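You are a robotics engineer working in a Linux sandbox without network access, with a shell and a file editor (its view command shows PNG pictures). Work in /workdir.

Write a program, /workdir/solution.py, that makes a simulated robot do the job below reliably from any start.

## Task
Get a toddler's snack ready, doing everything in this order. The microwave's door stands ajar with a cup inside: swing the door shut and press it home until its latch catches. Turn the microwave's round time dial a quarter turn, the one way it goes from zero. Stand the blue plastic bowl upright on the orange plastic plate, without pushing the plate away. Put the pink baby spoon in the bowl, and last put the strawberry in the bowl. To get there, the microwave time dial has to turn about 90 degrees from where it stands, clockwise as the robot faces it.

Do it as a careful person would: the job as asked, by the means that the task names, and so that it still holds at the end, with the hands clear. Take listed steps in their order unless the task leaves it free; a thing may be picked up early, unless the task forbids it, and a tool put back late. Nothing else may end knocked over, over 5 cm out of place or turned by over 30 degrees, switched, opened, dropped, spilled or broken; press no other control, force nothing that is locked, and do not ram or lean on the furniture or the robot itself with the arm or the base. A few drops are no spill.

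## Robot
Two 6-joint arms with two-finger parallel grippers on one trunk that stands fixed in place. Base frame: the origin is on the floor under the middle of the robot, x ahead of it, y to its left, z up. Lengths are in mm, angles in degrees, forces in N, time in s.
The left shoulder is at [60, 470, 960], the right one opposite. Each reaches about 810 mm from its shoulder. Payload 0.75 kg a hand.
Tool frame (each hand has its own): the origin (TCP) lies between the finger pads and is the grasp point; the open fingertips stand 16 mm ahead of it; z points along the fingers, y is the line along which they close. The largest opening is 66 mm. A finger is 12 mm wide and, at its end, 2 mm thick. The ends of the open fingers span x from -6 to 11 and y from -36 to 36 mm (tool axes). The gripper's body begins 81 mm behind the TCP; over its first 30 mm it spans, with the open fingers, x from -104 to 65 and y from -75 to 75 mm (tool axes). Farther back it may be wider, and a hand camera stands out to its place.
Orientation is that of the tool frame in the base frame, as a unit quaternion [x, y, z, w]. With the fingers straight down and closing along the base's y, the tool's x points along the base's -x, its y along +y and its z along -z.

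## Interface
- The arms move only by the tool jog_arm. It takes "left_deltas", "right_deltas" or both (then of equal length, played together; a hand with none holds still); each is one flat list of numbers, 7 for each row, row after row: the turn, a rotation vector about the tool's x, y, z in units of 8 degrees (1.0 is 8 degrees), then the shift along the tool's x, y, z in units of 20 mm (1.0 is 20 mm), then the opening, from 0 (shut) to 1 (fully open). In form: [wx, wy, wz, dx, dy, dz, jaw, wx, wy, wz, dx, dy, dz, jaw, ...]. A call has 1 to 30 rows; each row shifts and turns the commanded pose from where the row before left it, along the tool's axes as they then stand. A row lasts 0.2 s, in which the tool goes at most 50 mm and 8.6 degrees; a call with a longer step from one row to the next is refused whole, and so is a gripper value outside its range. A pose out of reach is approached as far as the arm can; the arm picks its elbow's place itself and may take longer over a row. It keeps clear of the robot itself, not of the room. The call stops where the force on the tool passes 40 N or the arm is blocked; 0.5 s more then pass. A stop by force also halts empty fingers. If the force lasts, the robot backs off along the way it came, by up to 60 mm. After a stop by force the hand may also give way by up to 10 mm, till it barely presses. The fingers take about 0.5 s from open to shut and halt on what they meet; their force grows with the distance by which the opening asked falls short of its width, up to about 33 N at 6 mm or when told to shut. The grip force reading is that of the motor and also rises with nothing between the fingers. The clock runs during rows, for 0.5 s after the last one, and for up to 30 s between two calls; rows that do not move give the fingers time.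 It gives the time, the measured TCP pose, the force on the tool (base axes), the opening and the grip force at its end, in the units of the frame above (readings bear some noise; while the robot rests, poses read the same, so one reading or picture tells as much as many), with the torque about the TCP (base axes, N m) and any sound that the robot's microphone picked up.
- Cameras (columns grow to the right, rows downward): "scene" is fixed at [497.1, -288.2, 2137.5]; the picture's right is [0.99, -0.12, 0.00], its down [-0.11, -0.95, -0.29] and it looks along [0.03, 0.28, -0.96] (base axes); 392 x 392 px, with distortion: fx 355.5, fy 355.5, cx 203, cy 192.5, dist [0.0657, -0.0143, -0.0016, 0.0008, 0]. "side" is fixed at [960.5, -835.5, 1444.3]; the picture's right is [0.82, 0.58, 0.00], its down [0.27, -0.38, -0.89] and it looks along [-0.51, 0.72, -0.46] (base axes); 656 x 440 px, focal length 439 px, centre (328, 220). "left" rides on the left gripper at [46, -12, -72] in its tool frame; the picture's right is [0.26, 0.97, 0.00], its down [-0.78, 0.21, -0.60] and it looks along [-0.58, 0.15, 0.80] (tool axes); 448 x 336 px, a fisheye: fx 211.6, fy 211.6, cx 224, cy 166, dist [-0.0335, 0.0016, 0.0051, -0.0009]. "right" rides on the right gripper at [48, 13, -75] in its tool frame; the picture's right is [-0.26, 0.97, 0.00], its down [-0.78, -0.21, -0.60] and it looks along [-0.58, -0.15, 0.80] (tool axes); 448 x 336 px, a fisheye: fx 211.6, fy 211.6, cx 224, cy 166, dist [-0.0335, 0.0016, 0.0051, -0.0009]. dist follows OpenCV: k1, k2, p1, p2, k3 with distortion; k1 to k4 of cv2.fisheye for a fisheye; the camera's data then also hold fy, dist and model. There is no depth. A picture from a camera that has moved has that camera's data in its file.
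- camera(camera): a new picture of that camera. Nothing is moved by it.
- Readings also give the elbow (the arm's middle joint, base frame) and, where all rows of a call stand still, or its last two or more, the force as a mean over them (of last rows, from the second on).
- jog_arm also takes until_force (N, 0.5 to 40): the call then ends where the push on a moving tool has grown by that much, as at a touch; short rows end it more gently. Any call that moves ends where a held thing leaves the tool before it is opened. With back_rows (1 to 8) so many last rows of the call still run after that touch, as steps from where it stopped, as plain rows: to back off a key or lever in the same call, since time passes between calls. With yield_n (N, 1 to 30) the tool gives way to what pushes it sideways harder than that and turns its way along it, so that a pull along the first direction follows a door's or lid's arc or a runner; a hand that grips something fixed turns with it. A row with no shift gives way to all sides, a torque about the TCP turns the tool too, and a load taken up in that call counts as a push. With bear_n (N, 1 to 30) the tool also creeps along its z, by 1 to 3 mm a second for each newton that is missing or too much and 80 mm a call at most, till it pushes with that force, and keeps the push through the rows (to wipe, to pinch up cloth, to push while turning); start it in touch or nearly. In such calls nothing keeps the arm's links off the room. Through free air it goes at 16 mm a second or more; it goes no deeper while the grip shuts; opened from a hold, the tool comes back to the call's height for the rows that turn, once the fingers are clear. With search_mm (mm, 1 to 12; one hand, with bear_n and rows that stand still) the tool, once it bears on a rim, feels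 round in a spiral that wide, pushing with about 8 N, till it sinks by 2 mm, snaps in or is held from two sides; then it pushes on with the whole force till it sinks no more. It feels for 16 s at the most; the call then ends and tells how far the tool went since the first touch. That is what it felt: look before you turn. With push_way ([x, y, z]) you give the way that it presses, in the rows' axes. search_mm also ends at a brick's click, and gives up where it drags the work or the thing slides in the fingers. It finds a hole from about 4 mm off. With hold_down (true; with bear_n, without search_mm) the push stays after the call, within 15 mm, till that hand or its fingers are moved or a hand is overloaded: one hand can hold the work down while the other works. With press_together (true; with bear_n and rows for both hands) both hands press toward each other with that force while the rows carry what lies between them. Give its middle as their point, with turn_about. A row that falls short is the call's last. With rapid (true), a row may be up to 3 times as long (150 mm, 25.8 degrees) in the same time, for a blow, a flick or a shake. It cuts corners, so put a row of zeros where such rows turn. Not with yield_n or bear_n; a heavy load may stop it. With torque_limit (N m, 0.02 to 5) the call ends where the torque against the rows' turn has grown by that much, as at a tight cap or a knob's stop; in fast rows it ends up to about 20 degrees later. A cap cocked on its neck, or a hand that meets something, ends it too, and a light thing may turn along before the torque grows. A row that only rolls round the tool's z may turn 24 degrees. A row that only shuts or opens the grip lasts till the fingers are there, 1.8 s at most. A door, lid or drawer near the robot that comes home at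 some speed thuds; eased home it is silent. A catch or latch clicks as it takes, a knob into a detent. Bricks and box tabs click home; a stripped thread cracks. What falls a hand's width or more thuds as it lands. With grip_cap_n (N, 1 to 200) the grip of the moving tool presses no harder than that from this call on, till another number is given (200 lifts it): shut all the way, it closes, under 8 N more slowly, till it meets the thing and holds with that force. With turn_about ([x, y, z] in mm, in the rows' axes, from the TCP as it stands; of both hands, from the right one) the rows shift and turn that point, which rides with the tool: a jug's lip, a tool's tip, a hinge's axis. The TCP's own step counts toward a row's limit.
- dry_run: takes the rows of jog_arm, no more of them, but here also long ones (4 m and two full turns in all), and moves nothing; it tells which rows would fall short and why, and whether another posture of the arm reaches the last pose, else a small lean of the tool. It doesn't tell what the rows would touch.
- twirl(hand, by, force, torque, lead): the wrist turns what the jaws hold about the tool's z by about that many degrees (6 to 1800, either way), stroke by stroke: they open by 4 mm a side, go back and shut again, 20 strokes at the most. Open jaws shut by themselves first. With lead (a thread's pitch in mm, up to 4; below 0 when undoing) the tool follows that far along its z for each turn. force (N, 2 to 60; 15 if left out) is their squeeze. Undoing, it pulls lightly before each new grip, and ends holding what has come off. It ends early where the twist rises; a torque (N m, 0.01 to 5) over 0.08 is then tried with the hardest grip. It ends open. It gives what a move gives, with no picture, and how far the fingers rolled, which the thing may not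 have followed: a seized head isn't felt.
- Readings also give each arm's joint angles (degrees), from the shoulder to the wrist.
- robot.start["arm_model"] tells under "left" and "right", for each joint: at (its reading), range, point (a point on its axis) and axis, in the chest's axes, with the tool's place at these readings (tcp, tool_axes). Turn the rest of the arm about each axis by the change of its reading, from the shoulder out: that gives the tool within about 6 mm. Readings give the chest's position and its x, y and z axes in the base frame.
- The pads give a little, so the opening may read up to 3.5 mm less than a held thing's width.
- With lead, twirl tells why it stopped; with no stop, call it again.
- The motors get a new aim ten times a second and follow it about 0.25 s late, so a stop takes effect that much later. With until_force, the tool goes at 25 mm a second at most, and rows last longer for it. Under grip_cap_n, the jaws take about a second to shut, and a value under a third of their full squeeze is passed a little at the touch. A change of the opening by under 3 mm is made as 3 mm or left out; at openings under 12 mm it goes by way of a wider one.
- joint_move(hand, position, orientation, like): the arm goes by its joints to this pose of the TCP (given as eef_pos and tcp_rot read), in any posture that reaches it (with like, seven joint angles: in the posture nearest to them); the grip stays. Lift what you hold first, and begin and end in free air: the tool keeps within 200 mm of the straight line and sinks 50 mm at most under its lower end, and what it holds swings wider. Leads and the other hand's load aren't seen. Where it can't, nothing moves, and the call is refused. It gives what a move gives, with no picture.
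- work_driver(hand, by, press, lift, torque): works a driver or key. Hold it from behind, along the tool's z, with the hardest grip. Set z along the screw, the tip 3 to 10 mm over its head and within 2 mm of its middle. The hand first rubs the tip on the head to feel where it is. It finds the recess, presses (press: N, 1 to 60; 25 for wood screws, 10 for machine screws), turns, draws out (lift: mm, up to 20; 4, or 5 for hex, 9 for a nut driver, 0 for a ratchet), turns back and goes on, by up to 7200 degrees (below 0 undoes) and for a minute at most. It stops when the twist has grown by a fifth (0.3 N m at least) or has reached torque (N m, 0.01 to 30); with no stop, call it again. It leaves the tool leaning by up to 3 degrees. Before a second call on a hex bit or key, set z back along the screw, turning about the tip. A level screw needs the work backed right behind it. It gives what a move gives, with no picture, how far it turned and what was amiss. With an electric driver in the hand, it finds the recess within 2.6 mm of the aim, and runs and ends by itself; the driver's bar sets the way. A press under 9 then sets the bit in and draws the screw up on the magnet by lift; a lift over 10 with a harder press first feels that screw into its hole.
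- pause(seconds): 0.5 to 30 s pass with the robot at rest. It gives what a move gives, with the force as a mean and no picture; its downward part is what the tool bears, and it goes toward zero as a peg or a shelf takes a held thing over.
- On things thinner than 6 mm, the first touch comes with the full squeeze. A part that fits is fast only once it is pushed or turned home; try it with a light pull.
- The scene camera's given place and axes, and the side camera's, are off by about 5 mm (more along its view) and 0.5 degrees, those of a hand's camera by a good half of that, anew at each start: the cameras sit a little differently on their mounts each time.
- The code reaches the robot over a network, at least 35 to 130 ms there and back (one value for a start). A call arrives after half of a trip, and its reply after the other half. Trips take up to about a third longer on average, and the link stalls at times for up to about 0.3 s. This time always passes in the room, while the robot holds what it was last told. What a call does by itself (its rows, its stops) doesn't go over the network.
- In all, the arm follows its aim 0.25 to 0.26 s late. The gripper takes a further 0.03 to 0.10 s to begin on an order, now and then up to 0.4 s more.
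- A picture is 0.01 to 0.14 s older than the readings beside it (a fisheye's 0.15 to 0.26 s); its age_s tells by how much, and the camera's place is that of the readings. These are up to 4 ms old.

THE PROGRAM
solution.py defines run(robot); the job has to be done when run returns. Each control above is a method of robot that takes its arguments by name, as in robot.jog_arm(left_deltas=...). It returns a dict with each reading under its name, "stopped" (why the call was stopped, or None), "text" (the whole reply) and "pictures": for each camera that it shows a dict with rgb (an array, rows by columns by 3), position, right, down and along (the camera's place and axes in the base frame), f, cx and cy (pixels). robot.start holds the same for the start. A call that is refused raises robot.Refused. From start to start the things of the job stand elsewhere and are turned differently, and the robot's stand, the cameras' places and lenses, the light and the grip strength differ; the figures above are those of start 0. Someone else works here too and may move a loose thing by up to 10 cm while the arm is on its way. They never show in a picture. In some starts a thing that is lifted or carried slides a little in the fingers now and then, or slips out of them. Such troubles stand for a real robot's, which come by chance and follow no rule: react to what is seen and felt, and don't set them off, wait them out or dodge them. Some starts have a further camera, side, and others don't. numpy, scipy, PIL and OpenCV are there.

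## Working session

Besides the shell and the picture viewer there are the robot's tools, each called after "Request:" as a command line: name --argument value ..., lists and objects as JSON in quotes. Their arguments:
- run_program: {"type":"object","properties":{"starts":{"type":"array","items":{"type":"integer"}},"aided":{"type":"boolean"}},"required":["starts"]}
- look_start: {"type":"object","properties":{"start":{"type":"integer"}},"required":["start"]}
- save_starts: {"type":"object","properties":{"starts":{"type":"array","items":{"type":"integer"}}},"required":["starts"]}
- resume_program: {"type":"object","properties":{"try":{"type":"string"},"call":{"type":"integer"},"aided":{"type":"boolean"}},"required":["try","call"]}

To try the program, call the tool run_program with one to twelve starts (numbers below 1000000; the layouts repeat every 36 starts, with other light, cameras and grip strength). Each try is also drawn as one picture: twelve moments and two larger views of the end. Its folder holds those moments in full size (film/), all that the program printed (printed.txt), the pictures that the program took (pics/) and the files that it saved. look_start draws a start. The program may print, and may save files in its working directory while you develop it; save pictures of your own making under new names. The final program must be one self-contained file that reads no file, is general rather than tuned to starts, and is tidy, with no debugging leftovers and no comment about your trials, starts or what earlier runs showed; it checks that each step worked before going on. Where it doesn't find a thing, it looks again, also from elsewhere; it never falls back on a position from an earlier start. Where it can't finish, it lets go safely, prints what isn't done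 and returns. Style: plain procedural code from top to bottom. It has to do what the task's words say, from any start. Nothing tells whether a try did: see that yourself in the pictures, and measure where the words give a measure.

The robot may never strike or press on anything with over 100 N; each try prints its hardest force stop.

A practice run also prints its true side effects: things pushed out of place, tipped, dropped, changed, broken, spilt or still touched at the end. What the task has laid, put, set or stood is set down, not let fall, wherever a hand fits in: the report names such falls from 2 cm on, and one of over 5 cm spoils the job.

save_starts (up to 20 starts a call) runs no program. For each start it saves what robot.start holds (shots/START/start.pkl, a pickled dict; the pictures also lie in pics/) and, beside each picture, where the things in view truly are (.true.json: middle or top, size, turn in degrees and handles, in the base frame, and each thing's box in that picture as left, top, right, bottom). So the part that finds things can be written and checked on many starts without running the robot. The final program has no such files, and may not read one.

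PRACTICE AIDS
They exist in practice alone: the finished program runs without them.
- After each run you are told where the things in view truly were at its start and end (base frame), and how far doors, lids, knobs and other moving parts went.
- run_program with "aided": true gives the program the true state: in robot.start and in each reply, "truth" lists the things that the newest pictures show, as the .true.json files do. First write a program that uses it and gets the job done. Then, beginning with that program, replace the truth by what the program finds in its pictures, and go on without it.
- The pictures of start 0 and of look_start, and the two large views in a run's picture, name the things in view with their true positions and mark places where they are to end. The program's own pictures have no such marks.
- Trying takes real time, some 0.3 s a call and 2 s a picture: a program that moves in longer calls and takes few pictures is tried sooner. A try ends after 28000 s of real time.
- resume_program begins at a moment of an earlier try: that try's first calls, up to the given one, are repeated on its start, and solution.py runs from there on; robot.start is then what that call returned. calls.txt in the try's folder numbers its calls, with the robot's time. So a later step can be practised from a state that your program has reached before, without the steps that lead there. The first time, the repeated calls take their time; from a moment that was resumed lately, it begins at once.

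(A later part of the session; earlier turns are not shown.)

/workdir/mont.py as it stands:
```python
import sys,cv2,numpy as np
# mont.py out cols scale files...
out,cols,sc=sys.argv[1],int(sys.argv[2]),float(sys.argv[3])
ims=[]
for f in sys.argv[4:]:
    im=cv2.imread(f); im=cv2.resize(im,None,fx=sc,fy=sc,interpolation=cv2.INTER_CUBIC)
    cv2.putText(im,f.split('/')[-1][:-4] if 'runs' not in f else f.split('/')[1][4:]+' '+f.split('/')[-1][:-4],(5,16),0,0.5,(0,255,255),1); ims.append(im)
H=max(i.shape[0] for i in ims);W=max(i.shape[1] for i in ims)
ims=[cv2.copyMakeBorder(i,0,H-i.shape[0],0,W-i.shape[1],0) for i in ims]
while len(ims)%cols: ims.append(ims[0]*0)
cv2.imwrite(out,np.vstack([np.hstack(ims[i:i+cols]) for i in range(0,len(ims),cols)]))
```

View /workdir/start0/pics/000_side.png

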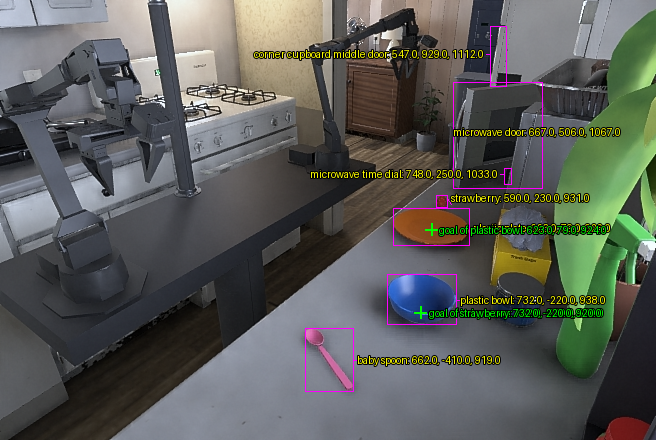

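Request:
run_program --starts '[0,3,15]' --aided true

```text
start 0: the program ran to its end; ended at 84 s after 42 calls; force stops 2, the hardest at 62 N; side effects: none; picture: runs/006_start0/film.png
truly, at the start (base frame, mm): microwave door middle [667.0, 506.0, 1067.0], turned to 30.0 degrees (shut 0.0, open 88.0); microwave time dial middle [748.0, 250.0, 1033.0], turned to 0.0 degrees (shut 0.0, open 240.0); plastic bowl middle [732.0, -220.0, 938.0], turned 7.0 degrees; plastic plate middle [623.0, 79.0, 926.0], turned -69.0 degrees; baby spoon middle [662.0, -410.0, 919.0], turned 64.0 degrees; plastic bowl top [732.0, -220.0, 920.0], turned 7.0 degrees; strawberry middle [590.0, 230.0, 931.0], turned -90.0 degrees; corner cupboard middle door middle [547.0, 929.0, 1112.0], turned to 0.0 degrees (shut 0.0, open 100.0)
truly, at the end (base frame, mm): microwave door middle [758.0, 484.0, 1067.0], turned to 2.6 degrees (shut 0.0, open 88.0); microwave time dial middle [748.0, 250.0, 1033.0], turned to 87.8 degrees (shut 0.0, open 240.0); plastic bowl middle [732.0, -220.0, 938.0], turned 7.0 degrees; plastic plate middle [623.0, 79.0, 926.0], turned -69.0 degrees; baby spoon middle [662.0, -410.0, 919.0], turned 64.0 degrees; plastic bowl top [732.0, -220.0, 920.0], turned 7.0 degrees; strawberry middle [590.0, 230.0, 931.0], turned -90.0 degrees; microwave 5 minute key middle [757.0, 250.0, 1090.0], slid to -0.0 (shut 0.0, open 2.0); microwave 6 minute key middle [757.0, 220.0, 1090.0], slid to -0.0 (shut 0.0, open 2.0); microwave 4 minute key middle [757.0, 280.0, 1090.0], slid to -0.0 (shut 0.0, open 2.0); microwave 2 minute key middle [757.0, 250.0, 1120.0], slid to -0.0 (shut 0.0, open 2.0); microwave 3 minute key middle [757.0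, 220.0, 1120.0], slid to -0.0 (shut 0.0, open 2.0); microwave 1 minute key middle [757.0, 280.0, 1120.0], slid to -0.0 (shut 0.0, open 2.0); microwave start key middle [757.0, 224.0, 970.0], slid to -0.0 (shut 0.0, open 2.0); microwave stop key middle [757.0, 275.0, 970.0], slid to -0.0 (shut 0.0, open 2.0); folded trash bag middle [833.0, 60.0, 1006.0], turned -76.0 degrees
truly, parts that move: microwave door turns from 0 (shut) to 88 (open) degrees: 30 at the start, 2 to 30 on the way, 2.6 at the end; microwave time dial turns from 0 (shut) to 240 (open) degrees: 0 at the start, 0 to 87.8 on the way, 87.8 at the end; corner cupboard middle door turns from 0 (shut) to 100 (open) degrees: 0 at the start, 0 to 0 on the way, 0 at the end; microwave 6 minute key slides from 0 (shut) to 2 (open) mm: -0 at the start, -0 to -0 on the way, -0 at the end; microwave 2 minute key slides from 0 (shut) to 2 (open) mm: -0 at the start, -0 to -0 on the way, -0 at the end; microwave 5 minute key slides from 0 (shut) to 2 (open) mm: -0 at the start, -0 to -0 on the way, -0 at the end; microwave 1 minute key slides from 0 (shut) to 2 (open) mm: -0 at the start, -0 to -0 on the way, -0 at the end; microwave start key slides from 0 (shut) to 2 (open) mm: -0 at the start, -0 to -0 on the way, -0 at the end

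start 3: the program ran to its end; ended at 85 s after 43 calls; force stops 2, the hardest at 40 N; side effects: none; picture: runs/006_start3/film.png
truly, at the start (base frame, mm): microwave door middle [617.0, 456.0, 1067.0], turned to 30.0 degrees (shut 0.0, open 88.0); microwave time dial middle [698.0, 200.0, 1033.0], turned to 0.0 degrees (shut 0.0, open 240.0); plastic bowl middle [546.0, -168.0, 938.0], turned 17.0 degrees; plastic plate middle [558.0, 19.0, 926.0], turned 89.0 degrees; baby spoon middle [703.0, -392.0, 919.0], turned -38.0 degrees; plastic bowl top [546.0, -168.0, 920.0], turned 17.0 degrees; strawberry middle [540.0, 180.0, 931.0], turned -90.0 degrees; corner cupboard middle door middle [497.0, 879.0, 1112.0], turned to 0.0 degrees (shut 0.0, open 100.0)
truly, at the end (base frame, mm): microwave door middle [717.0, 434.0, 1067.0], turned to -0.0 degrees (shut 0.0, open 88.0); microwave time dial middle [698.0, 200.0, 1033.0], turned to 87.2 degrees (shut 0.0, open 240.0); plastic bowl middle [546.0, -168.0, 938.0], turned 17.0 degrees; plastic plate middle [558.0, 19.0, 926.0], turned 89.0 degrees; baby spoon middle [703.0, -392.0, 919.0], turned -38.0 degrees; plastic bowl top [546.0, -168.0, 920.0], turned 17.0 degrees; strawberry middle [540.0, 180.0, 931.0], turned -90.0 degrees; microwave 5 minute key middle [707.0, 200.0, 1090.0], slid to -0.0 (shut 0.0, open 2.0); microwave 4 minute key middle [707.0, 230.0, 1090.0], slid to -0.0 (shut 0.0, open 2.0); microwave 6 minute key middle [707.0, 170.0, 1090.0], slid to -0.0 (shut 0.0, open 2.0); microwave stop key middle [707.0, 225.0, 970.0], slid to -0.0 (shut 0.0, open 2.0); microwave start key middle [707.0, 175.0, 970.0], slid to -0.0 (shut 0.0, open 2.0); microwave 2 minute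 key middle [707.0, 200.0, 1120.0], slid to -0.0 (shut 0.0, open 2.0); microwave 1 minute key middle [707.0, 230.0, 1120.0], slid to -0.0 (shut 0.0, open 2.0); microwave 3 minute key middle [707.0, 170.0, 1120.0], slid to -0.0 (shut 0.0, open 2.0); folded trash bag middle [783.0, 10.0, 1006.0], turned -76.0 degrees
truly, parts that move: microwave door turns from 0 (shut) to 88 (open) degrees: 30 at the start, -0 to 30 on the way, -0 at the end; microwave time dial turns from 0 (shut) to 240 (open) degrees: 0 at the start, 0 to 89.2 on the way, 87.2 at the end; corner cupboard middle door turns from 0 (shut) to 100 (open) degrees: 0 at the start, 0 to 0 on the way, 0 at the end; microwave 3 minute key slides from 0 (shut) to 2 (open) mm: -0 at the start, -0 to -0 on the way, -0 at the end; microwave 6 minute key slides from 0 (shut) to 2 (open) mm: -0 at the start, -0 to -0 on the way, -0 at the end; microwave 2 minute key slides from 0 (shut) to 2 (open) mm: -0 at the start, -0 to -0 on the way, -0 at the end; microwave 5 minute key slides from 0 (shut) to 2 (open) mm: -0 at the start, -0 to -0 on the way, -0 at the end; microwave 1 minute key slides from 0 (shut) to 2 (open) mm: -0 at the start, -0 to -0 on the way, -0 at the end

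start 15: the program ran to its end; ended at 84 s after 44 calls; force stops 3, the hardest at 53 N; side effects: none; picture: runs/006_start15/film.png
truly, at the start (base frame, mm): microwave door middle [617.0, 306.0, 1067.0], turned to 30.0 degrees (shut 0.0, open 88.0); microwave time dial middle [698.0, 50.0, 1033.0], turned to 0.0 degrees (shut 0.0, open 240.0); plastic bowl middle [529.0, -432.0, 938.0], turned -141.0 degrees; plastic plate middle [596.0, -145.0, 926.0], turned 174.0 degrees; baby spoon middle [501.0, -606.0, 919.0], turned 166.0 degrees; plastic bowl top [529.0, -432.0, 920.0], turned -141.0 degrees; strawberry middle [540.0, 30.0, 931.0], turned -90.0 degrees; corner cupboard middle door middle [497.0, 729.0, 1112.0], turned to 0.0 degrees (shut 0.0, open 100.0)
truly, at the end (base frame, mm): microwave door middle [708.0, 284.0, 1067.0], turned to 2.6 degrees (shut 0.0, open 88.0); microwave time dial middle [698.0, 50.0, 1033.0], turned to 90.0 degrees (shut 0.0, open 240.0); plastic bowl middle [529.0, -432.0, 938.0], turned -141.0 degrees; plastic plate middle [596.0, -145.0, 926.0], turned 174.0 degrees; baby spoon middle [501.0, -606.0, 919.0], turned 166.0 degrees; plastic bowl top [529.0, -432.0, 920.0], turned -141.0 degrees; strawberry middle [540.0, 30.0, 931.0], turned -90.0 degrees; microwave 5 minute key middle [707.0, 50.0, 1090.0], slid to -0.0 (shut 0.0, open 2.0); microwave 4 minute key middle [707.0, 80.0, 1090.0], slid to -0.0 (shut 0.0, open 2.0); microwave 6 minute key middle [707.0, 20.0, 1090.0], slid to -0.0 (shut 0.0, open 2.0); microwave 2 minute key middle [707.0, 50.0, 1120.0], slid to -0.0 (shut 0.0, open 2.0); microwave 1 minute key middle [707.0, 80.0, 1120.0], slid to -0.0 (shut 0.0, open 2.0);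 microwave 3 minute key middle [707.0, 20.0, 1120.0], slid to -0.0 (shut 0.0, open 2.0); microwave stop key middle [707.0, 75.0, 970.0], slid to -0.0 (shut 0.0, open 2.0); microwave start key middle [707.0, 25.0, 970.0], slid to -0.0 (shut 0.0, open 2.0); folded trash bag middle [783.0, -140.0, 1006.0], turned -76.0 degrees
truly, parts that move: microwave door turns from 0 (shut) to 88 (open) degrees: 30 at the start, 2.1 to 30 on the way, 2.6 at the end; microwave time dial turns from 0 (shut) to 240 (open) degrees: 0 at the start, 0 to 94.5 on the way, 90 at the end; corner cupboard middle door turns from 0 (shut) to 100 (open) degrees: 0 at the start, 0 to 0 on the way, 0 at the end; microwave 1 minute key slides from 0 (shut) to 2 (open) mm: -0 at the start, -0 to -0 on the way, -0 at the end; microwave 4 minute key slides from 0 (shut) to 2 (open) mm: -0 at the start, -0 to -0 on the way, -0 at the end; microwave 2 minute key slides from 0 (shut) to 2 (open) mm: -0 at the start, -0 to -0 on the way, -0 at the end; microwave 5 minute key slides from 0 (shut) to 2 (open) mm: -0 at the start, -0 to -0 on the way, -0 at the end; microwave 3 minute key slides from 0 (shut) to 2 (open) mm: -0 at the start, -0 to -0 on the way, -0 at the end
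```

```bash
cd /workdir; for s in 0 3 15; do echo == $s; cut -c1-330 runs/006_start$s/log.txt | grep -v "^left_\|^right_\|^chest\|^truth"; done
```

```text
== 0
left [ 53.6 -16.6 -78.5] 0.2655228499706321
right [ 47.3  14.4 -71.7] 0.24171761884841736
right t 1.3 p [ 284.  -470.1 1158.7] err [ 4.  -0.1 -1.3] rot [ 0.1  0.3 -0.2] F [11.0, -0.4, 8.8] w 66.0 0.1 J [0, -22, 0, 93, 0, 109, 0]  [] [30.0, 0.0]
left t 6.2 p [ 349.3  150.8 1131.2] err [-0.7  0.8 -8.8] rot [1.4 0.5 0. ] F [-3.3, 13.9, -4.8] w 66.0 0.1 J [73, -3, 0, 106, -75, 70, 96]  [] [30.0, 0.0]
panel 4.05 [ 761.2  251.1 1043.7    1.5    1.2    0. ] [17. 15. 12. 13. 11. 11. 38. 30.] 8 0.11
left t 9.2 p [ 484.5  266.8 1127.4] err [ 3.8 -4.9 -7.8] rot [0.4 0.7 0.2] F [6.4, -8.1, -0.6] w 66.0 0.0 J [41, -7, 0, 112, -78, 40, 90]  [] [30.0, 0.0]
panel 4.75 [ 761.2  248.2 1035.     0.4    1.1   -0.1] [20. 19. 17. 15. 14. 14. 66. 57.] 8 0.12
left t 12.5 p [ 461.1  431.8 1131. ] err [ 0.4  3.3 -0.6] rot [-1.4  0.2 -0.1] F [4.0, -3.1, -3.2] w 0.0 25.8 J [-6, -23, 0, 121, 52, 31, -59]  [] [30.0, 0.0]
left t 14.3 p [ 535.8  501.2 1133.6] err [-5. -1.  7.] rot [ 0.1 -0.7 -0.2] F [-13.7, -6.8, -5.3] w 0.0 25.8 J [-21, -3, 0, 101, 64, 51, -80]  [] [30.0, 0.0]
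left t 16.9 p [ 582.7  460.1 1127. ] err [0.1 0.6 0.4] rot [ 0.2  0.  -0.4] F [-17.1, -1.7, -5.1] w 0.0 25.5 J [-9, 1, 0, 98, 55, 34, -65]  [] [30.0, 0.0]
left t 19.5 p [ 632.8  427.5 1126.1] err [ 0.5  1.1 -0.5] rot [-0.1  0.3  0.3] F [-17.2, -0.1, -5.0] w 0.0 25.9 J [0, 8, 0, 88, 33, 24, -38]  [] [23.9, 0.0]
left t 21.9 p [ 679.   408.8 1128.4] err [0.8 1.5 1.8] rot [-0.1 -0.4  0.3] F [-21.1, 1.8, -7.2] w 0.0 26.0 J [5, 17, 0, 76, 8, 23, -9]  [] [13.7, 0.0]
left t 23.7 p [ 703.1  400.2 1126. ] err [ 0.8 -0.6 -0.6] rot [0.1 0.  0.1] F [-22.8, 3.6, -8.4] w 0.0 25.7 J [6, 22, 0, 68, -2, 26, 3]  [] [8.6, 0.0]
left t 26.5 p [ 712.7  399.1 1125.5] err [ 9.6 -1.1 -0.5] rot [0.  0.1 0. ] F [-24.7, 2.2, -8.4] w 0.0 25.9 J [6, 24, 0, 65, -2, 27, 3]  [] [6.6, 0.0]
left t 29.2 p [ 728.5  398.  1125.4] err [15.8 -1.1 -0.1] rot [ 0.   0.1 -0. ] F [-27.5, 1.9, -10.0] w 0.0 25.9 J [6, 28, 0, 59, -2, 30, 2]  [] [3.3, 0.0]
left t 30.9 p [ 735.3  396.5 1125.4] err [ 6.8 -1.5  0. ] rot [-0.   0.5 -0.2] F [6.1, -1.4, 6.6] w 0.0 0.1 J [6, 30, 0, 55, -2, 32, 2] stopped in row 6 (left hand): the force on the tool passed its limit at 40  [] [2.0, 0.0]
stopped in row 6 (left hand): the force on the tool passed its limit at 40 N (the readings are from after the stop); the commanded pose is now the measured one
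time_s: 30.9
left joints allow a turn about the tool's z of: [170.0, -170.0]
stops so far: 1, the hardest at 40 N
stopped in row 6 (left hand): the force on the tool passed its limit at 40 N (the readings are from after the stop); the commanded pose is now the measured one
left t 32.8 p [ 699.6  398.  1111.5] err [  4.3   1.5 -13.9] rot [0.2 1.  0.2] F [26.2, -2.1, 6.1] w 0.0 0.0 J [7, 22, 0, 70, -3, 26, 3]  [] [2.6, 0.0]
left t 34.5 p [ 610.3  348.  1112.7] err [-0.4 -0.5  6.1] rot [ 0.2 -0.8 -0. ] F [18.5, -4.5, 0.0] w 66.0 0.1 J [19, 6, 0, 98, -72, 18, 77]  [] [2.6, 0.0]
left t 36.4 p [ 606.4  250.5 1075.1] err [-6.5  2.  12.4] rot [-0.1 -0.7 -0.4] F [-13.3, 9.3, 0.6] w 66.0 0.0 J [32, 16, 0, 99, -112, 34, 121]  [] [2.6, 0.0]
panel 6.01 [ 760.4  244.2 1035.4    0.6    1.6    0.7] [39. 34. 34. 29. 30. 24. 70. 61.] 8 0.17
left t 38.7 p [ 660.3  241.7 1055.4] err [-0.8 -1.9  0.4] rot [ 0.  -0.1  0.4] F [-16.8, 8.7, -0.5] w 66.0 0.1 J [29, 26, 0, 87, -113, 31, 122]  [] [2.6, 0.0]
left t 39.9 p [ 662.1  243.1 1055.5] err [ 1.  -0.5  0.5] rot [-0.2  0.  -0. ] F [-10.7, 4.1, 2.2] w 66.0 0.1 J [29, 26, 0, 87, -114, 31, 123]  [] [2.6, 0.0]
panel 6.51 [ 760.1  242.5 1034.3    0.6    1.8    0.4] [45. 42. 40. 35. 44. 42. 69. 58.] 8 0.19
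left t 42.0 p [ 695.   242.1 1047.6] err [ 0.  -0.1 -0.4] rot [ 0.1 -0.2 -0.1] F [-18.2, 7.8, 0.6] w 66.0 0.1 J [27, 32, 0, 78, -112, 29, 119]  [] [2.6, 0.0]
panel 6.96 [ 760.6  243.3 1033.3    0.4    1.9    0.6] [49. 46. 43. 50. 50. 44. 65. 56.] 8 0.2
left t 43.8 p [ 709.9  242.6 1046.9] err [-0.8 -0.1 -0.2] rot [0.1 0.  0.1] F [-20.7, 8.8, 0.7] w 39.9 0.0 J [26, 35, 0, 74, -109, 27, 116]  [] [2.6, 0.0]
left t 46.1 p [ 735.   242.3 1043.5] err [-0.3 -0.4  0.7] rot [-0.2  0.1  0.3] F [-34.1, 12.3, 1.8] w 40.3 1.2 J [25, 40, 0, 65, -103, 25, 109]  [] [2.6, 0.0]
left t 48.0 p [ 735.7  242.6 1042.9] err [ 0.7  0.3 -0.6] rot [-0.1 -0.2 -0.1] F [-27.6, 6.5, 4.2] w 38.6 32.7 J [25, 40, 0, 65, -104, 25, 110]  [] [2.6, 0.0]
left t 50.2 p [ 735.   245.1 1044.2] err [-0.5  5.3  2.4] rot [-20.    0.3   3.6] F [-24.6, 5.9, 2.0] w 28.7 30.9 J [25, 40, 0, 65, -102, 26, 84] stopped in row 8 (left hand): the force on the tool passed its limit at 62  [] [2.6, 23.4]
left t 54.9 p [ 732.4  237.7 1044.9] err [-2.7 -0.9  5.9] rot [-2.4 -0.4  0.5] F [-31.9, 7.8, 1.4] w 25.7 33.5 J [26, 40, 0, 66, -105, 26, 23]  [] [2.6, 87.4]
left t 56.9 p [ 733.8  236.9 1045.5] err [ 1.4 -0.8  0.6] rot [ 1.  -0.3 -0.8] F [-16.8, 6.6, 1.3] w 29.7 0.1 J [26, 40, 0, 65, -106, 26, 23]  [] [2.6, 87.4]
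left t 59.2 p [ 692.1  243.  1038.8] err [  6.    0.3 -22.7] rot [0.6 1.7 0. ] F [21.9, -9.5, -3.9] w 29.7 0.2 J [27, 32, 0, 80, -113, 28, 32]  [] [2.6, 87.8]
left t 63.0 p [ 675.8  241.6 1064.4] err [-0.4 -1.1  1.2] rot [ 0.3 -0.3 -0. ] F [20.8, -9.8, -3.4] w 65.7 0.0 J [29, 28, 0, 81, -105, 29, 112]  [] [2.6, 87.8]
panel 6.52 [ 761.6  242.9 1032.4    0.3    2.2    0. ] [46. 47. 44. 16. 50. 44. 71. 91.] 6 0.29
== 3
left [ 43.5 -11.6 -71.4] 0.2804385869798932
right [ 51.8  13.  -79.8] 0.18739109160182688
right t 1.4 p [ 284.2 -469.7 1158.6] err [ 4.2  0.3 -1.4] rot [ 0.1  0.2 -0.1] F [10.7, -0.2, 8.7] w 66.0 0.0 J [0, -22, 0, 93, 0, 109, 0]  [] [30.0, 0.0]
left t 6.1 p [ 350.   151.4 1132.7] err [ 0.   1.4 -7.3] rot [1.2 0.4 0.3] F [-2.6, 13.0, -4.2] w 66.0 0.1 J [73, -3, 0, 106, -75, 70, 96]  [] [30.0, 0.0]
panel 4.48 [ 702.8  206.5 1029.4    0.6   -3.2    0.4] [18. 17. 16. 15. 10.  9. 59. 59.] 8 0.13
left t 8.6 p [ 425.9  219.8 1107.2] err [ 1.9 -6.4 -7.6] rot [1.2 0.5 0. ] F [6.2, -14.4, 0.4] w 66.0 0.0 J [55, -7, 0, 115, -80, 52, 98]  [] [30.0, 0.0]
panel 4.9 [ 702.3  201.5 1027.2    1.2   -2.5   -0.6] [24. 22. 19. 18. 17. 18. 64. 71.] 8 0.11
left t 11.9 p [ 405.6  386.1 1118.3] err [ 2.5  3.3 -0.1] rot [-1.5 -0.1 -0.2] F [11.2, -3.8, 1.8] w 0.0 24.1 J [6, -34, 0, 131, 36, 23, -38]  [] [30.0, 0.0]
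left t 13.6 p [ 478.4  456.9 1117. ] err [-4.9  0.4  3.6] rot [-0.3 -0.4 -0.2] F [-9.8, -6.3, -3.8] w 0.0 24.9 J [-16, -15, 0, 117, 66, 46, -82]  [] [30.0, 0.0]
left t 16.2 p [ 524.5  414.3 1113.8] err [-0.5  0.5  0.4] rot [ 0.1 -0.4 -0.4] F [-12.4, 2.2, -3.6] w 0.0 24.9 J [-2, -10, 0, 113, 56, 26, -65]  [] [30.0, 0.0]
left t 18.8 p [ 576.1  382.6 1113.7] err [1.3 1.8 0.3] rot [-0.1  0.3  0.6] F [-8.7, 3.2, 0.4] w 0.0 24.9 J [7, -2, 0, 103, 21, 16, -23]  [] [23.8, 0.0]
left t 21.2 p [ 621.1  362.4 1113.4] err [ 0.4  0.7 -0. ] rot [0.3 0.2 0.2] F [-14.5, 5.4, -4.9] w 0.0 24.6 J [12, 7, 0, 92, -12, 17, 13]  [] [13.9, 0.0]
left t 22.9 p [ 645.4  354.7 1113.1] err [ 0.6 -0.5 -0.3] rot [-0.  -0.1 -0.4] F [-13.7, 5.2, -4.3] w 0.0 25.0 J [14, 12, 0, 86, -21, 20, 23]  [] [8.9, 0.0]
left t 25.7 p [ 656.7  351.7 1113. ] err [11.3 -3.  -0.1] rot [-0.2  0.  -0.1] F [-16.6, 3.7, -5.7] w 0.0 24.9 J [13, 14, 0, 82, -19, 20, 22]  [] [6.7, 0.0]
left t 28.5 p [ 676.2  352.2 1112.5] err [19.5  0.5 -0.5] rot [0.1 0.1 0.1] F [-18.6, 4.9, -4.9] w 0.0 23.9 J [13, 18, 0, 77, -16, 22, 18]  [] [2.6, 0.0]
left t 31.5 p [ 690.6  347.4 1112.7] err [14.4 -4.8  0.2] rot [-0.2  0.9 -0.3] F [-4.8, 0.9, -2.0] w 0.0 0.1 J [13, 21, 0, 71, -14, 25, 16] stopped in row 11 (left hand): the force on the tool passed its limit at 40 ['heard: click'] [-0.0, 0.0]
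stopped in row 11 (left hand): the force on the tool passed its limit at 40 N (the readings are from after the stop); the commanded pose is now the measured one
time_s: 31.5
left joints allow a turn about the tool's z of: [190.0, -160.0]
heard: click
stops so far: 1, the hardest at 40 N
stopped in row 11 (left hand): the force on the tool passed its limit at 40 N (the readings are from after the stop); the commanded pose is now the measured one
left t 33.3 p [ 655.2  351.3 1099. ] err [  4.6   3.9 -13.7] rot [0.6 1.3 0.6] F [20.1, -4.9, 2.9] w 0.0 0.1 J [14, 15, 0, 83, -20, 22, 22]  [] [-0.0, 0.0]
left t 35.1 p [ 551.4  301.9 1098.1] err [-1.7 -0.9  4.7] rot [ 0.  -1.2 -0.3] F [15.6, -6.8, -0.2] w 66.0 0.1 J [29, 0, 0, 108, -85, 27, 95]  [] [-0.0, 0.0]
left t 36.8 p [ 550.8  205.7 1062.4] err [-4.6  2.9 12.9] rot [-0.4 -0.8 -0.4] F [-9.3, 9.7, 2.9] w 66.0 0.1 J [42, 14, 0, 104, -108, 43, 122]  [] [-0.0, 0.0]
panel 5.57 [ 705.2  207.7 1025.4    1.1   -1.8   -0.7] [39. 38. 40. 27. 32. 27. 66. 36.] 7 0.27
left t 39.2 p [ 606.7  207.5 1041.1] err [-0.9 -1.8  1. ] rot [ 0.1 -0.4  0.2] F [-14.0, 8.2, 0.3] w 66.0 0.0 J [37, 23, 0, 94, -105, 38, 119]  [] [-0.0, 0.0]
left t 40.4 p [ 608.1  208.5 1040. ] err [ 0.5 -0.8 -0.1] rot [-0.1  0.2  0.2] F [-12.4, 8.3, 0.7] w 66.0 0.0 J [37, 23, 0, 93, -104, 38, 118]  [] [-0.0, 0.0]
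panel 6.3 [ 703.6  207.7 1027.7    1.5   -1.9   -0.5] [ 47.  44.  44.  39.  45.  45.  71. 106.] 8 0.16
left t 42.4 p [ 640.1  209.5 1036.8] err [-0.4  0.4  0.7] rot [-0.3  0.2 -0.2] F [-14.4, 9.2, 0.8] w 66.0 0.0 J [34, 27, 0, 86, -104, 34, 116]  [] [-0.0, 0.0]
panel 6.08 [ 709.9  209.8 1022.8    0.9    0.7    0. ] [46. 42. 38. 46. 43. 40. 25. 39.] 5 1.22
left t 44.1 p [ 661.5  210.3 1033.2] err [ 0.6  0.1 -1.5] rot [0.2 0.2 0.2] F [-13.8, 8.9, 2.8] w 40.0 0.1 J [33, 31, 0, 83, -109, 34, 119]  [] [-0.0, 0.0]
left t 45.3 p [ 661.9  210.1 1034. ] err [ 1.  -0.1 -0.7] rot [ 0.1 -0.   0.1] F [-6.2, 4.7, 1.7] w 40.0 0.0 J [33, 31, 0, 82, -109, 34, 120]  [] [-0.0, 0.0]
left t 47.5 p [ 683.9  209.  1031.4] err [-1.6 -1.2  1.1] rot [-0.1 -0.2  0.1] F [-17.3, 8.4, 2.0] w 40.0 0.1 J [31, 35, 0, 76, -107, 32, 117]  [] [-0.0, 0.1]
left t 49.1 p [ 684.4  209.  1031.2] err [ 0.5  0.  -0.2] rot [-0.1 -0.  -0.2] F [-14.5, 3.0, 2.5] w 39.5 33.0 J [31, 35, 0, 76, -107, 32, 117]  [] [-0.0, -0.0]
left t 52.5 p [ 685.   206.8 1030.7] err [0.8 0.6 0.6] rot [-0.3 -0.2 -0.1] F [-12.3, 7.7, 1.3] w 39.8 32.5 J [31, 35, 0, 76, -108, 32, 72]  [] [-0.0, 43.8]
left t 55.9 p [ 685.1  206.1 1028.4] err [1.3 1.2 1.1] rot [-0.  -0.1 -0. ] F [-3.5, 3.1, 1.1] w 39.9 32.7 J [32, 36, 0, 76, -108, 32, 27]  [] [-0.0, 89.1]
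left t 58.2 p [ 685.2  206.1 1028.5] err [0.1 0.  0.1] rot [0. 0. 0.] F [1.0, 0.1, -1.1] w 39.9 33.4 J [32, 36, 0, 76, -108, 32, 27]  [] [-0.0, 89.2]
left t 59.3 p [ 680.6  207.5 1035.7] err [ 44.4  -2.7 -13.3] rot [ 0.4 -0.7 -0.1] F [-21.8, 9.5, 1.4] w 31.5 1.1 J [32, 34, 0, 77, -109, 33, 28] stopped in row 3 (left hand): the force on the tool passed its limit at 40  [] [-0.0, 89.0]
left t 63.3 p [ 632.8  208.9 1031.2] err [  6.4  -1.3 -19.6] rot [ 0.6  1.4 -0.1] F [17.1, -9.6, -5.3] w 66.0 0.1 J [35, 27, 0, 89, -107, 36, 118]  [] [-0.0, 87.2]
panel 6.06 [ 703.6  208.2 1028.6    1.6   -2.    -0.3] [48. 43. 43. 42. 45. 44. 63. 92.] 8 0.19
== 15
left [ 52.5 -13.1 -75.1] 0.23722693138734474
right [ 42.8   9.4 -66.1] 0.1918325532242106
right t 2.9 p [ 281.5 -473.  1156.8] err [ 1.5 -3.  -3.2] rot [0.5 0.8 0.1] F [8.6, 0.6, 9.8] w 66.0 0.1 J [-1, -22, 0, 94, 0, 110, -1]  [] [30.0, 0.0]
left t 6.1 p [ 350.4  150.7 1135.7] err [ 0.4  0.7 -4.3] rot [ 0.4 -0.   0.2] F [-1.4, 13.8, -3.3] w 66.0 0.0 J [73, -3, 0, 106, -75, 70, 97]  [] [30.0, 0.0]
panel 3.17 [ 711.4   61.1 1029.7   -2.1   -1.5   -0.7] [ 9. 10.  9.  7.  7.  6. 21. 20.] 8 0.11
left t 8.7 p [ 430.1   82.6 1120.6] err [-1.9  1.6  2.7] rot [ 0.3 -0.3 -0.1] F [-8.3, 14.1, -3.8] w 66.0 0.0 J [65, 14, 0, 86, -75, 63, 93]  [] [30.0, 0.0]
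panel 4.0 [ 712.4   61.4 1030.9   -2.    -1.7   -0.5] [17. 15. 13. 11. 12. 11. 30. 30.] 8 0.16
left t 11.8 p [ 418.  236. 1116.] err [ 4.9 -5.2 -7.8] rot [0.2 0.8 0.2] F [8.0, -12.1, 3.0] w 0.0 24.3 J [42, -18, 0, 119, -50, 26, 58]  [] [30.0, 0.0]
left t 13.7 p [ 488.8  318.1 1124.9] err [-4.4  3.2  6.1] rot [-0.7 -0.2 -0.3] F [-12.1, -0.5, -5.0] w 0.0 24.6 J [12, -14, 0, 114, 46, 23, -52]  [] [30.0, 0.0]
left t 16.5 p [ 535.5  273.9 1118.7] err [ 0.5  1.7 -0.1] rot [ 0.1 -0.1 -0.1] F [-11.2, 6.8, -3.9] w 0.0 24.3 J [23, -4, 0, 105, -4, 15, 4]  [] [30.0, 0.0]
left t 19.1 p [ 586.9  239.5 1118.8] err [2.2 0.3 0. ] rot [-0.1 -0.  -0. ] F [-11.5, 9.0, -4.7] w 0.0 24.3 J [28, 8, 0, 90, -34, 22, 38]  [] [23.3, 0.0]
left t 21.2 p [ 629.5  219.5 1117.4] err [-1.2 -0.5 -1.4] rot [ 0.3 -0.2  0.2] F [-13.7, 11.2, -3.6] w 0.0 24.3 J [30, 19, 0, 75, -41, 30, 47]  [] [13.3, 0.0]
left t 23.0 p [ 654.8  213.3 1120.2] err [ 0.1 -0.2  1.4] rot [ 0.   0.2 -0. ] F [-16.9, 12.2, -6.2] w 0.0 24.4 J [30, 25, 0, 65, -40, 36, 46]  [] [8.4, 0.0]
left t 25.8 p [ 676.2  210.4 1120.4] err [21.4 -2.9  0.2] rot [-0.   0.  -0.2] F [-21.4, 10.9, -7.7] w 0.0 24.2 J [29, 30, 0, 57, -36, 37, 41]  [] [3.9, 0.0]
left t 27.5 p [ 685.   207.8 1119.4] err [ 8.8 -2.6 -1. ] rot [0.2 0.7 0.2] F [-5.1, 0.3, 1.0] w 0.3 1.1 J [29, 33, 0, 52, -34, 40, 38] stopped in row 6 (left hand): the force on the tool passed its limit at 40  [] [2.1, 0.0]
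stopped in row 6 (left hand): the force on the tool passed its limit at 40 N (the readings are from after the stop); the commanded pose is now the measured one
time_s: 27.5
left joints allow a turn about the tool's z of: [210.0, -130.0]
stops so far: 1, the hardest at 40 N
stopped in row 6 (left hand): the force on the tool passed its limit at 40 N (the readings are from after the stop); the commanded pose is now the measured one
left t 29.4 p [ 650.5  208.8 1104.4] err [  5.5   1.  -15. ] rot [0.6 1.  0.2] F [19.0, -12.9, 3.6] w 0.0 0.0 J [31, 25, 0, 66, -41, 36, 47]  [] [2.6, 0.0]
left t 31.1 p [ 561.9  158.6 1103.5] err [-1.2 -2.6  4.7] rot [ 0.  -0.8 -0.4] F [16.0, -12.5, 0.5] w 66.0 0.0 J [45, 17, 0, 84, -74, 43, 86]  [] [2.6, 0.0]
left t 32.9 p [ 564.5   95.2 1075.6] err [-3.1  8.2 20.8] rot [-1.2 -1.3  0.3] F [-5.1, 4.2, 2.4] w 66.0 0.1 J [48, 24, 0, 86, -102, 38, 113]  [] [2.6, 0.0]
panel 5.19 [ 715.9   55.3 1026.    -1.2    1.4   -2.7] [29. 25. 20. 27. 21. 16. 47. 64.] 7 0.28
left t 35.5 p [ 614.4   71.8 1039.9] err [-3.7 -3.9 -5.5] rot [ 0.4  0.3 -0.5] F [-14.4, 14.8, 0.9] w 66.0 0.0 J [46, 38, 0, 70, -97, 38, 104]  [] [2.6, 0.0]
left t 36.6 p [ 618.7   76.2 1043.4] err [ 0.6  0.5 -2. ] rot [ 0.5 -0.   0. ] F [-13.5, 12.2, 0.3] w 66.0 0.1 J [46, 38, 0, 69, -97, 38, 104]  [] [2.6, 0.0]
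left t 37.8 p [ 619.6   75.8 1046.6] err [1.5 0.1 1.2] rot [-0.2  0.2  0.3] F [-9.7, 8.5, 1.2] w 66.0 0.0 J [46, 38, 0, 68, -96, 38, 103]  [] [2.6, 0.0]
left t 39.0 p [ 619.7   75.8 1046.6] err [1.6 0.1 1.2] rot [-0.3  0.2  0.1] F [-0.1, 0.0, 3.5] w 66.0 0.1 J [46, 38, 0, 68, -96, 38, 104]  [] [2.6, 0.0]
panel 5.78 [ 714.6   60.6 1028.8   -1.3    0.4   -1.6] [38. 34. 28. 45. 34. 29. 52. 50.] 8 0.17
left t 41.1 p [ 648.4   72.7 1040.5] err [-2.9 -0.5 -0.2] rot [ 0.3 -0.4 -0.1] F [-17.5, 13.8, 0.5] w 66.0 0.1 J [43, 43, 0, 60, -92, 34, 97]  [] [2.6, 0.0]
left t 42.3 p [ 651.1   72.6 1040.9] err [-0.2 -0.6  0.2] rot [ 0.  -0.1  0.1] F [-17.0, 14.8, 0.9] w 66.0 0.0 J [43, 43, 0, 59, -90, 34, 96]  [] [2.6, 0.0]
panel 5.9 [ 714.4   60.8 1029.1   -1.3    0.3   -1.3] [39. 36. 32. 47. 38. 32. 57. 55.] 8 0.17
left t 44.2 p [ 666.5   67.8 1039.7] err [ 0.4 -1.  -0.9] rot [-0.1 -0.1  0. ] F [-18.4, 15.0, 1.7] w 40.0 0.0 J [42, 47, 0, 52, -86, 33, 90]  [] [2.6, 0.0]
left t 46.1 p [ 686.5   63.1 1037.3] err [-3.9 -1.4  1.1] rot [-0.1  0.4  0.4] F [4.7, -8.7, 2.5] w 41.1 3.2 J [41, 53, 0, 41, -77, 34, 80] stopped in row 7 (left hand): the force on the tool passed its limit at 40  [] [2.6, -0.0]
left t 47.0 p [ 688.2   69.5 1035.6] err [ 1.7  6.4 -1.7] rot [0.1 0.1 1.1] F [-8.1, 6.0, -1.4] w 29.4 0.3 J [41, 53, 0, 41, -78, 34, 81] stopped in row 1 (left hand): the force on the tool passed its limit at 53  [] [2.6, -0.0]
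left t 50.5 p [ 687.3   66.4 1039.5] err [-0.3 -0.3  5.1] rot [-0.9  0.  -0.1] F [-11.6, 12.1, 0.1] w 27.7 31.4 J [41, 53, 0, 40, -77, 34, 36]  [] [2.6, 44.9]
left t 54.0 p [ 684.    60.7 1032. ] err [-3.  -5.   0.4] rot [ 0.6 -0.2 -0.4] F [-12.9, 8.8, 0.9] w 12.1 30.8 J [42, 54, 0, 41, -78, 35, -9]  [] [2.6, 91.8]
left t 56.4 p [ 683.1   59.5 1031.4] err [-0.9 -1.2 -0.6] rot [-0.   0.1 -0.1] F [-5.4, 4.1, 0.1] w 29.9 0.0 J [42, 54, 0, 41, -78, 35, -9]  [] [2.6, 94.5]
left t 58.5 p [ 648.4   77.4 1033.3] err [  6.5   4.3 -21.6] rot [1.5 1.  0.1] F [19.7, -16.0, -4.6] w 29.9 0.0 J [43, 43, 0, 60, -88, 35, 3]  [] [2.6, 90.0]
left t 62.3 p [ 632.9   76.4 1057.1] err [0.7 1.6 0.4] rot [-0.  -0.2  0.6] F [18.3, -17.2, -2.5] w 66.0 0.1 J [44, 38, 0, 65, -92, 34, 99]  [] [2.6, 90.0]
panel 5.79 [ 715.    59.5 1028.6   -1.2    0.6   -1.8] [36. 34. 30. 46. 35. 31. 60. 41.] 8 0.22
```

```bash
cd /workdir; ls runs/006_start0/pics | grep png | tr '\n' ' '; echo; ls runs/006_start3/pics | grep png | tr '\n' ' '; echo; ls runs/006_start15/pics | grep png | tr '\n' ' '; cat runs/006_start0/calls.txt | head -50
```

```text
000_left.png 000_right.png 000_scene.png 000_side.png 004_left.png 006_left.png 019_left.png 024_left.png 028_left.png 030_left.png 033_left.png 035_left.png 037_left.png 040_left.png 042_left.png 043_side.png 046_left.png 050_left.png 053_left.png 
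000_left.png 000_right.png 000_scene.png 000_side.png 004_left.png 006_left.png 020_left.png 025_left.png 028_left.png 031_left.png 034_left.png 037_left.png 039_left.png 042_left.png 044_left.png 045_side.png 048_left.png 052_left.png 055_left.png 
000_left.png 000_right.png 000_scene.png 000_side.png 004_left.png 006_left.png 018_left.png 023_left.png 029_left.png 033_left.png 035_left.png 037_left.png 039_left.png 042_left.png 044_left.png 045_side.png 048_left.png 052_left.png 055_left.png 1 1.3 s jog_arm
2 6.2 s jog_arm
3 6.3 s camera
4 9.2 s jog_arm
5 9.3 s camera
6 12.5 s jog_arm
7 14.3 s jog_arm
8 16.9 s jog_arm
9 19.5 s jog_arm
10 21.9 s jog_arm
11 23.7 s jog_arm
12 26.5 s jog_arm
13 29.2 s jog_arm
14 30.9 s jog_arm
15 31.0 s camera
16 32.8 s jog_arm
17 34.5 s jog_arm
18 36.4 s jog_arm
19 36.5 s camera
20 38.7 s jog_arm
21 39.9 s jog_arm
22 40.0 s camera
23 42.0 s jog_arm
24 42.1 s camera
25 43.8 s jog_arm
26 43.9 s camera
27 46.1 s jog_arm
28 46.1 s camera
29 48.0 s jog_arm
30 48.0 s camera
31 50.2 s jog_arm
32 50.3 s camera
33 54.9 s jog_arm
34 55.0 s camera
35 55.1 s camera
36 56.9 s jog_arm
37 57.0 s camera
38 59.2 s jog_arm
39 63.0 s jog_arm
40 63.1 s camera
41 84.3 s pause
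42 84.4 s camera
```

```bash
cd /workdir; python mont.py pics/m.png 3 1.4 runs/006_start0/pics/{024,028,030}_left.png runs/006_start3/pics/{025,028,031}_left.png runs/006_start15/pics/{023,029,033}_left.png
```

```text
(no output)
```

View /workdir/pics/m.png

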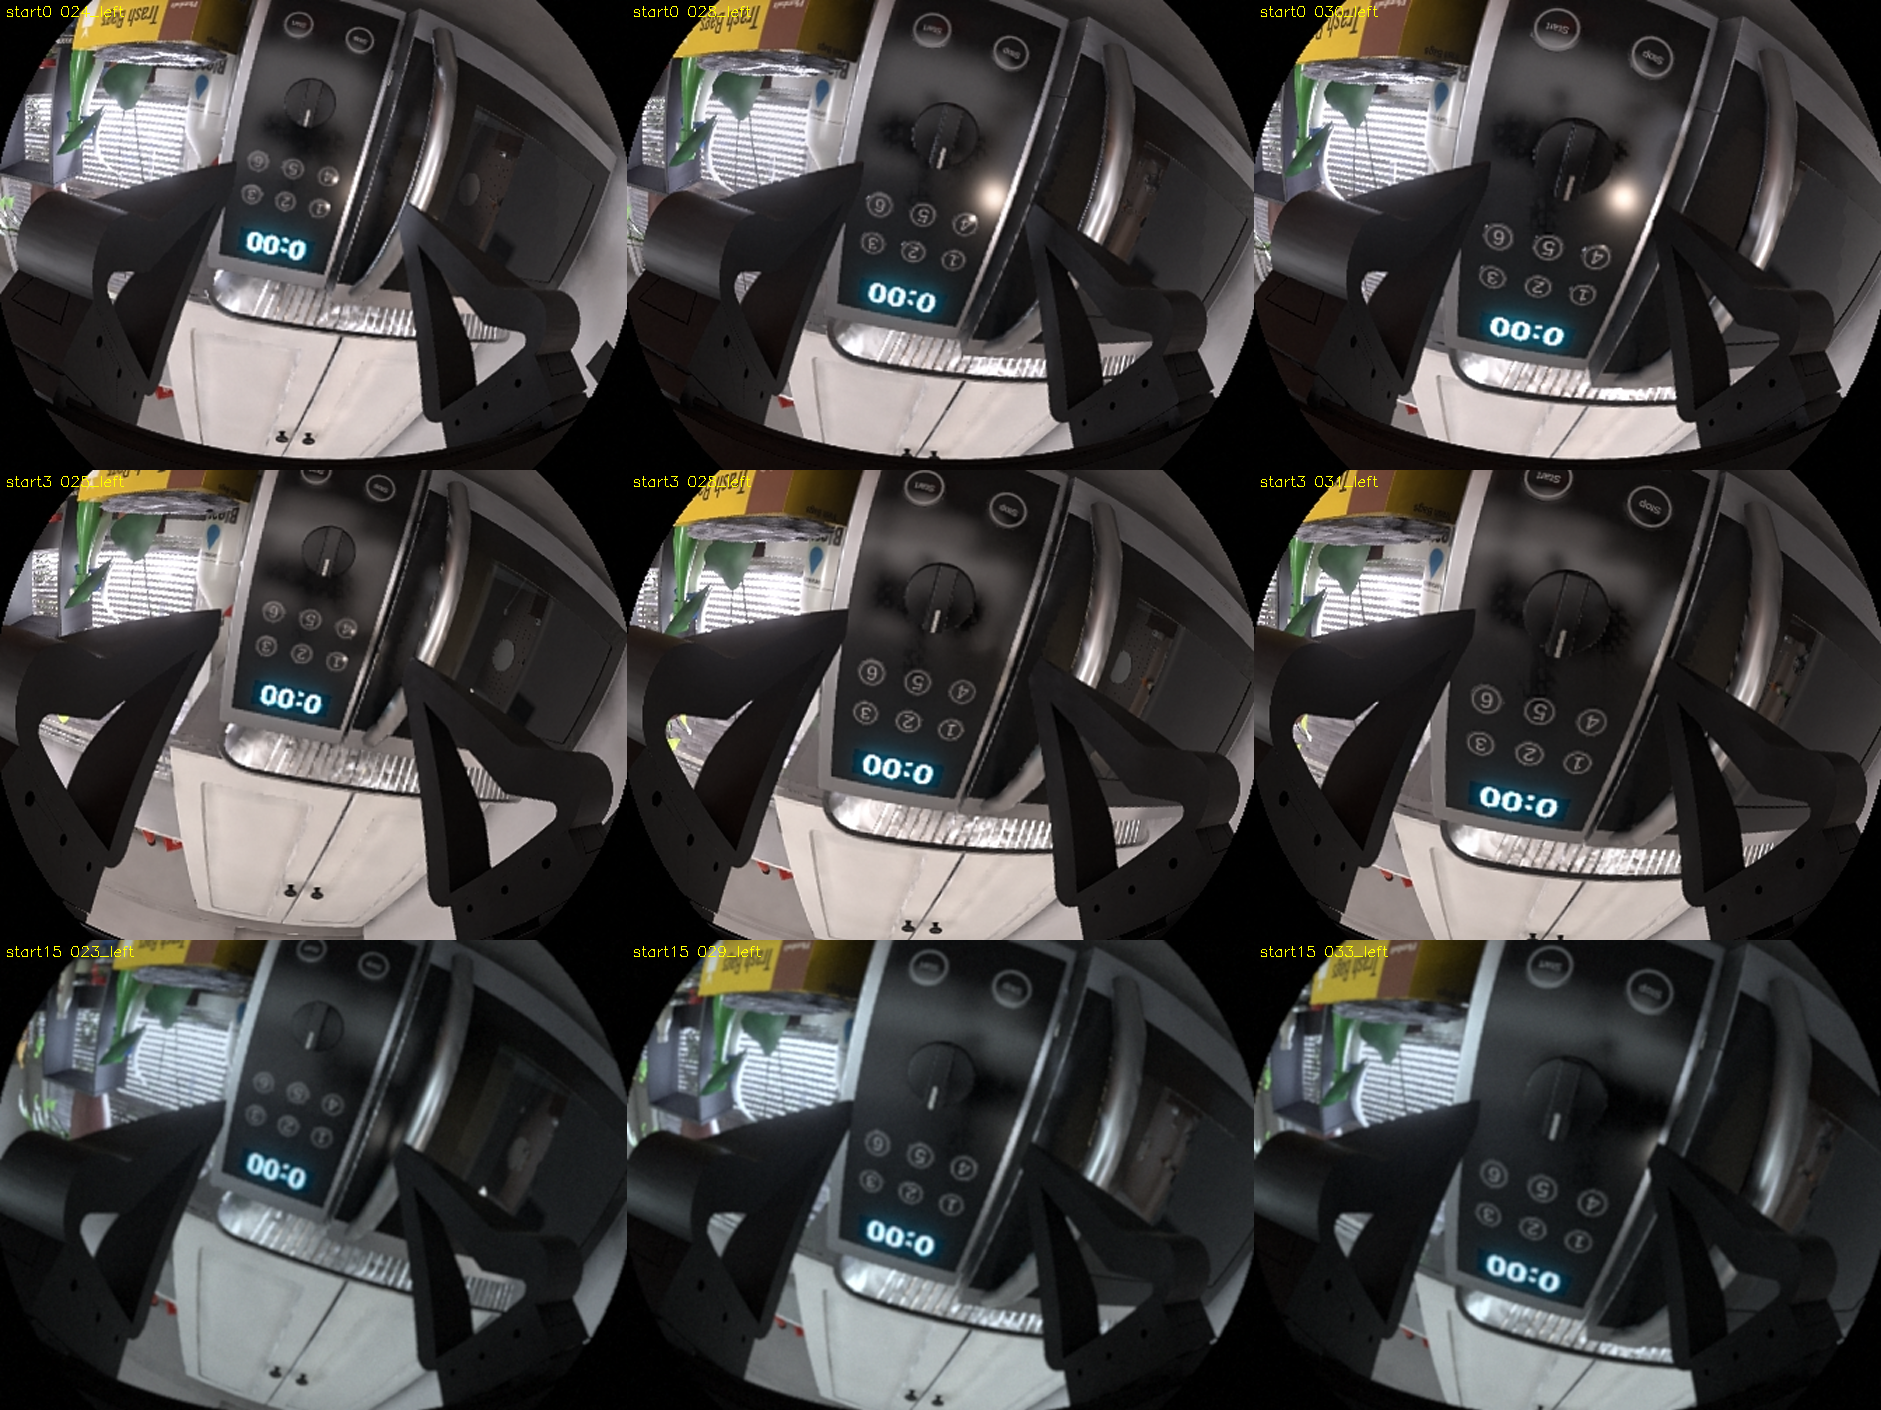

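```bash
cd /workdir; cut -c1-260 runs/004_start0/printed.txt | head -50; python mont.py pics/m.png 3 1.4 runs/006_start0/pics/{033,035,037}_left.png runs/006_start3/pics/{034,037,039}_left.png runs/006_start15/pics/{035,037,039}_left.png
```

```text
left t 3.8 p [ 399.9  329.8 1121.9] err [-0.1 -0.2  1.9] rot [ 0.1 -0.4  0.2] F [0.8, 0.1, 7.1] w 66.0 0.1 J [42, -27, 0, 126, -64, 43, 76] None []
    microwave door 30.0
    microwave time dial 0.0
left t 7.4 p [ 571.4  482.4 1066.2] err [-1.9 -2.6 -6.8] rot [0.3 1.  0. ] F [-15.0, -5.3, -0.7] w 0.0 26.0 J [-16, 4, 0, 112, 97, 39, -112] None []
    microwave door 30.0
    microwave time dial 0.0
left t 9.5 p [ 598.6  463.8 1072.8] err [-0.1  1.8 -0.2] rot [ 0.1 -0.3 -0.3] F [-16.1, -1.8, -1.1] w 0.0 25.9 J [-12, 8, 0, 107, 99, 36, -112] None []
left t 11.3 p [ 618.1  447.4 1072.8] err [-0.3 -0.1 -0.2] rot [-0.1  0.2  0.1] F [-15.3, -1.1, -1.9] w 0.0 25.8 J [-9, 10, 0, 103, 98, 33, -110] None []
    microwave door 28.7
    microwave time dial 0.0
left t 13.2 p [ 639.5  435.4 1074.2] err [0.1 0.6 1.2] rot [ 0.1 -0.2 -0.3] F [-17.4, 0.3, -0.8] w 0.0 25.8 J [-5, 13, 0, 100, 102, 26, -111] None []
left t 15.1 p [ 661.8  424.4 1072.1] err [ 0.5  0.4 -0.9] rot [-0.1  0.2  0. ] F [-18.4, 0.7, 0.1] w 0.0 25.5 J [-1, 16, 0, 96, 106, 18, -112] None []
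    microwave door 18.5
    microwave time dial 0.0
left t 16.9 p [ 684.9  415.2 1073.3] err [0.8 0.  0.3] rot [ 0.4  0.1 -0.1] F [-16.1, 3.0, 1.6] w 0.0 26.1 J [2, 19, 0, 90, 110, 11, -114] None []
left t 18.5 p [ 707.5  408.9 1073.6] err [-0.2  0.5  0.6] rot [-0.4 -0.1  0.2] F [-15.2, 5.4, 5.8] w 0.0 26.0 J [4, 23, 0, 84, 121, 5, -122] None []
left t 20.1 p [ 726.9  404.6 1072.3] err [ 0.1  0.2 -0.7] rot [0.  0.5 0.1] F [-14.3, 6.7, 6.3] w 0.0 25.7 J [6, 26, 0, 78, 123, -1, -123] None []
    microwave door 3.8
    microwave time dial 0.0
left t 21.6 p [ 739.9  402.7 1073.1] err [-1.5  0.4  0.1] rot [0.1 0.1 0.3] F [-12.7, 5.5, 10.0] w 0.0 25.8 J [7, 29, 0, 74, 115, -5, -114] None []
    microwave door 0.0
    microwave time dial 0.0
left t 22.9 p [ 746.5  401.1 1073.4] err [ 0.3 -0.7  0.4] rot [ 0.1 -0.  -0.1] F [-30.7, 9.5, 8.0] w 0.0 25.6 J [7, 31, 0, 71, 119, -6, -118] None []
    microwave door -0.0
    microwave time dial 0.0
left t 24.0 p [ 746.7  401.4 1073.7] err [-4.4  0.   0.7] rot [ 0.4  0.4 -0.2] F [-10.5, -1.4, -0.7] w 1.7 5.1 J [8, 31, 0, 71, 121, -7, -120] stopped in row 2 (left hand): the force on the tool passed its limit at 52 N (the readings are from after the stop); 
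    microwave door -0.0
    microwave time dial 0.0
time_s: 24.0
left_eef_pos: [746.7, 401.4, 1073.7]
left_tcp_rot: [0.009, 0.795, -0.003, 0.606]
left_contact_force: [-10.5, -1.4, -0.7]
left_wrist_torque: [0.09, 0.23, 0.27]
left_width: 1.7
left_grip_force: 5.1
left_joint angles: [7.5, 30.8, 0.0, 70.9, 121.3, -7.3, -120.1]
left_elbow: [263.0, 443.2, 1187.1]
right_eef_pos: [300.2, -469.7, 1158.7]
right_tcp_rot: [0.002, 1.0, 0.0, -0.004]
right_contact_force: [0.0, 0.0, -0.7]
right_wrist_torque: [0.03, -0.07, -0.01]
right_width: 66.0
right_grip_force: 0.2
right_joint angles: [0.0, -19.2, 0.0, 90.6, 0.1, 109.1, 0.2]
right_elbow: [18.1, -470.0, 1263.2]
left joints allow a turn about the tool's z of: [60.0, -300.0]
chest position: [-0.6, 0.1, 959.8]
chest axes: [[1.0, -0.0001, 0.0008], [0.0001, 1.0, 0.0], [-0.0008, 0.0, 1.0]]
stops so far: 1, the hardest at 52 N
stopped in row 2 (left hand): the force on the tool passed its limit at 52 N (the re
```

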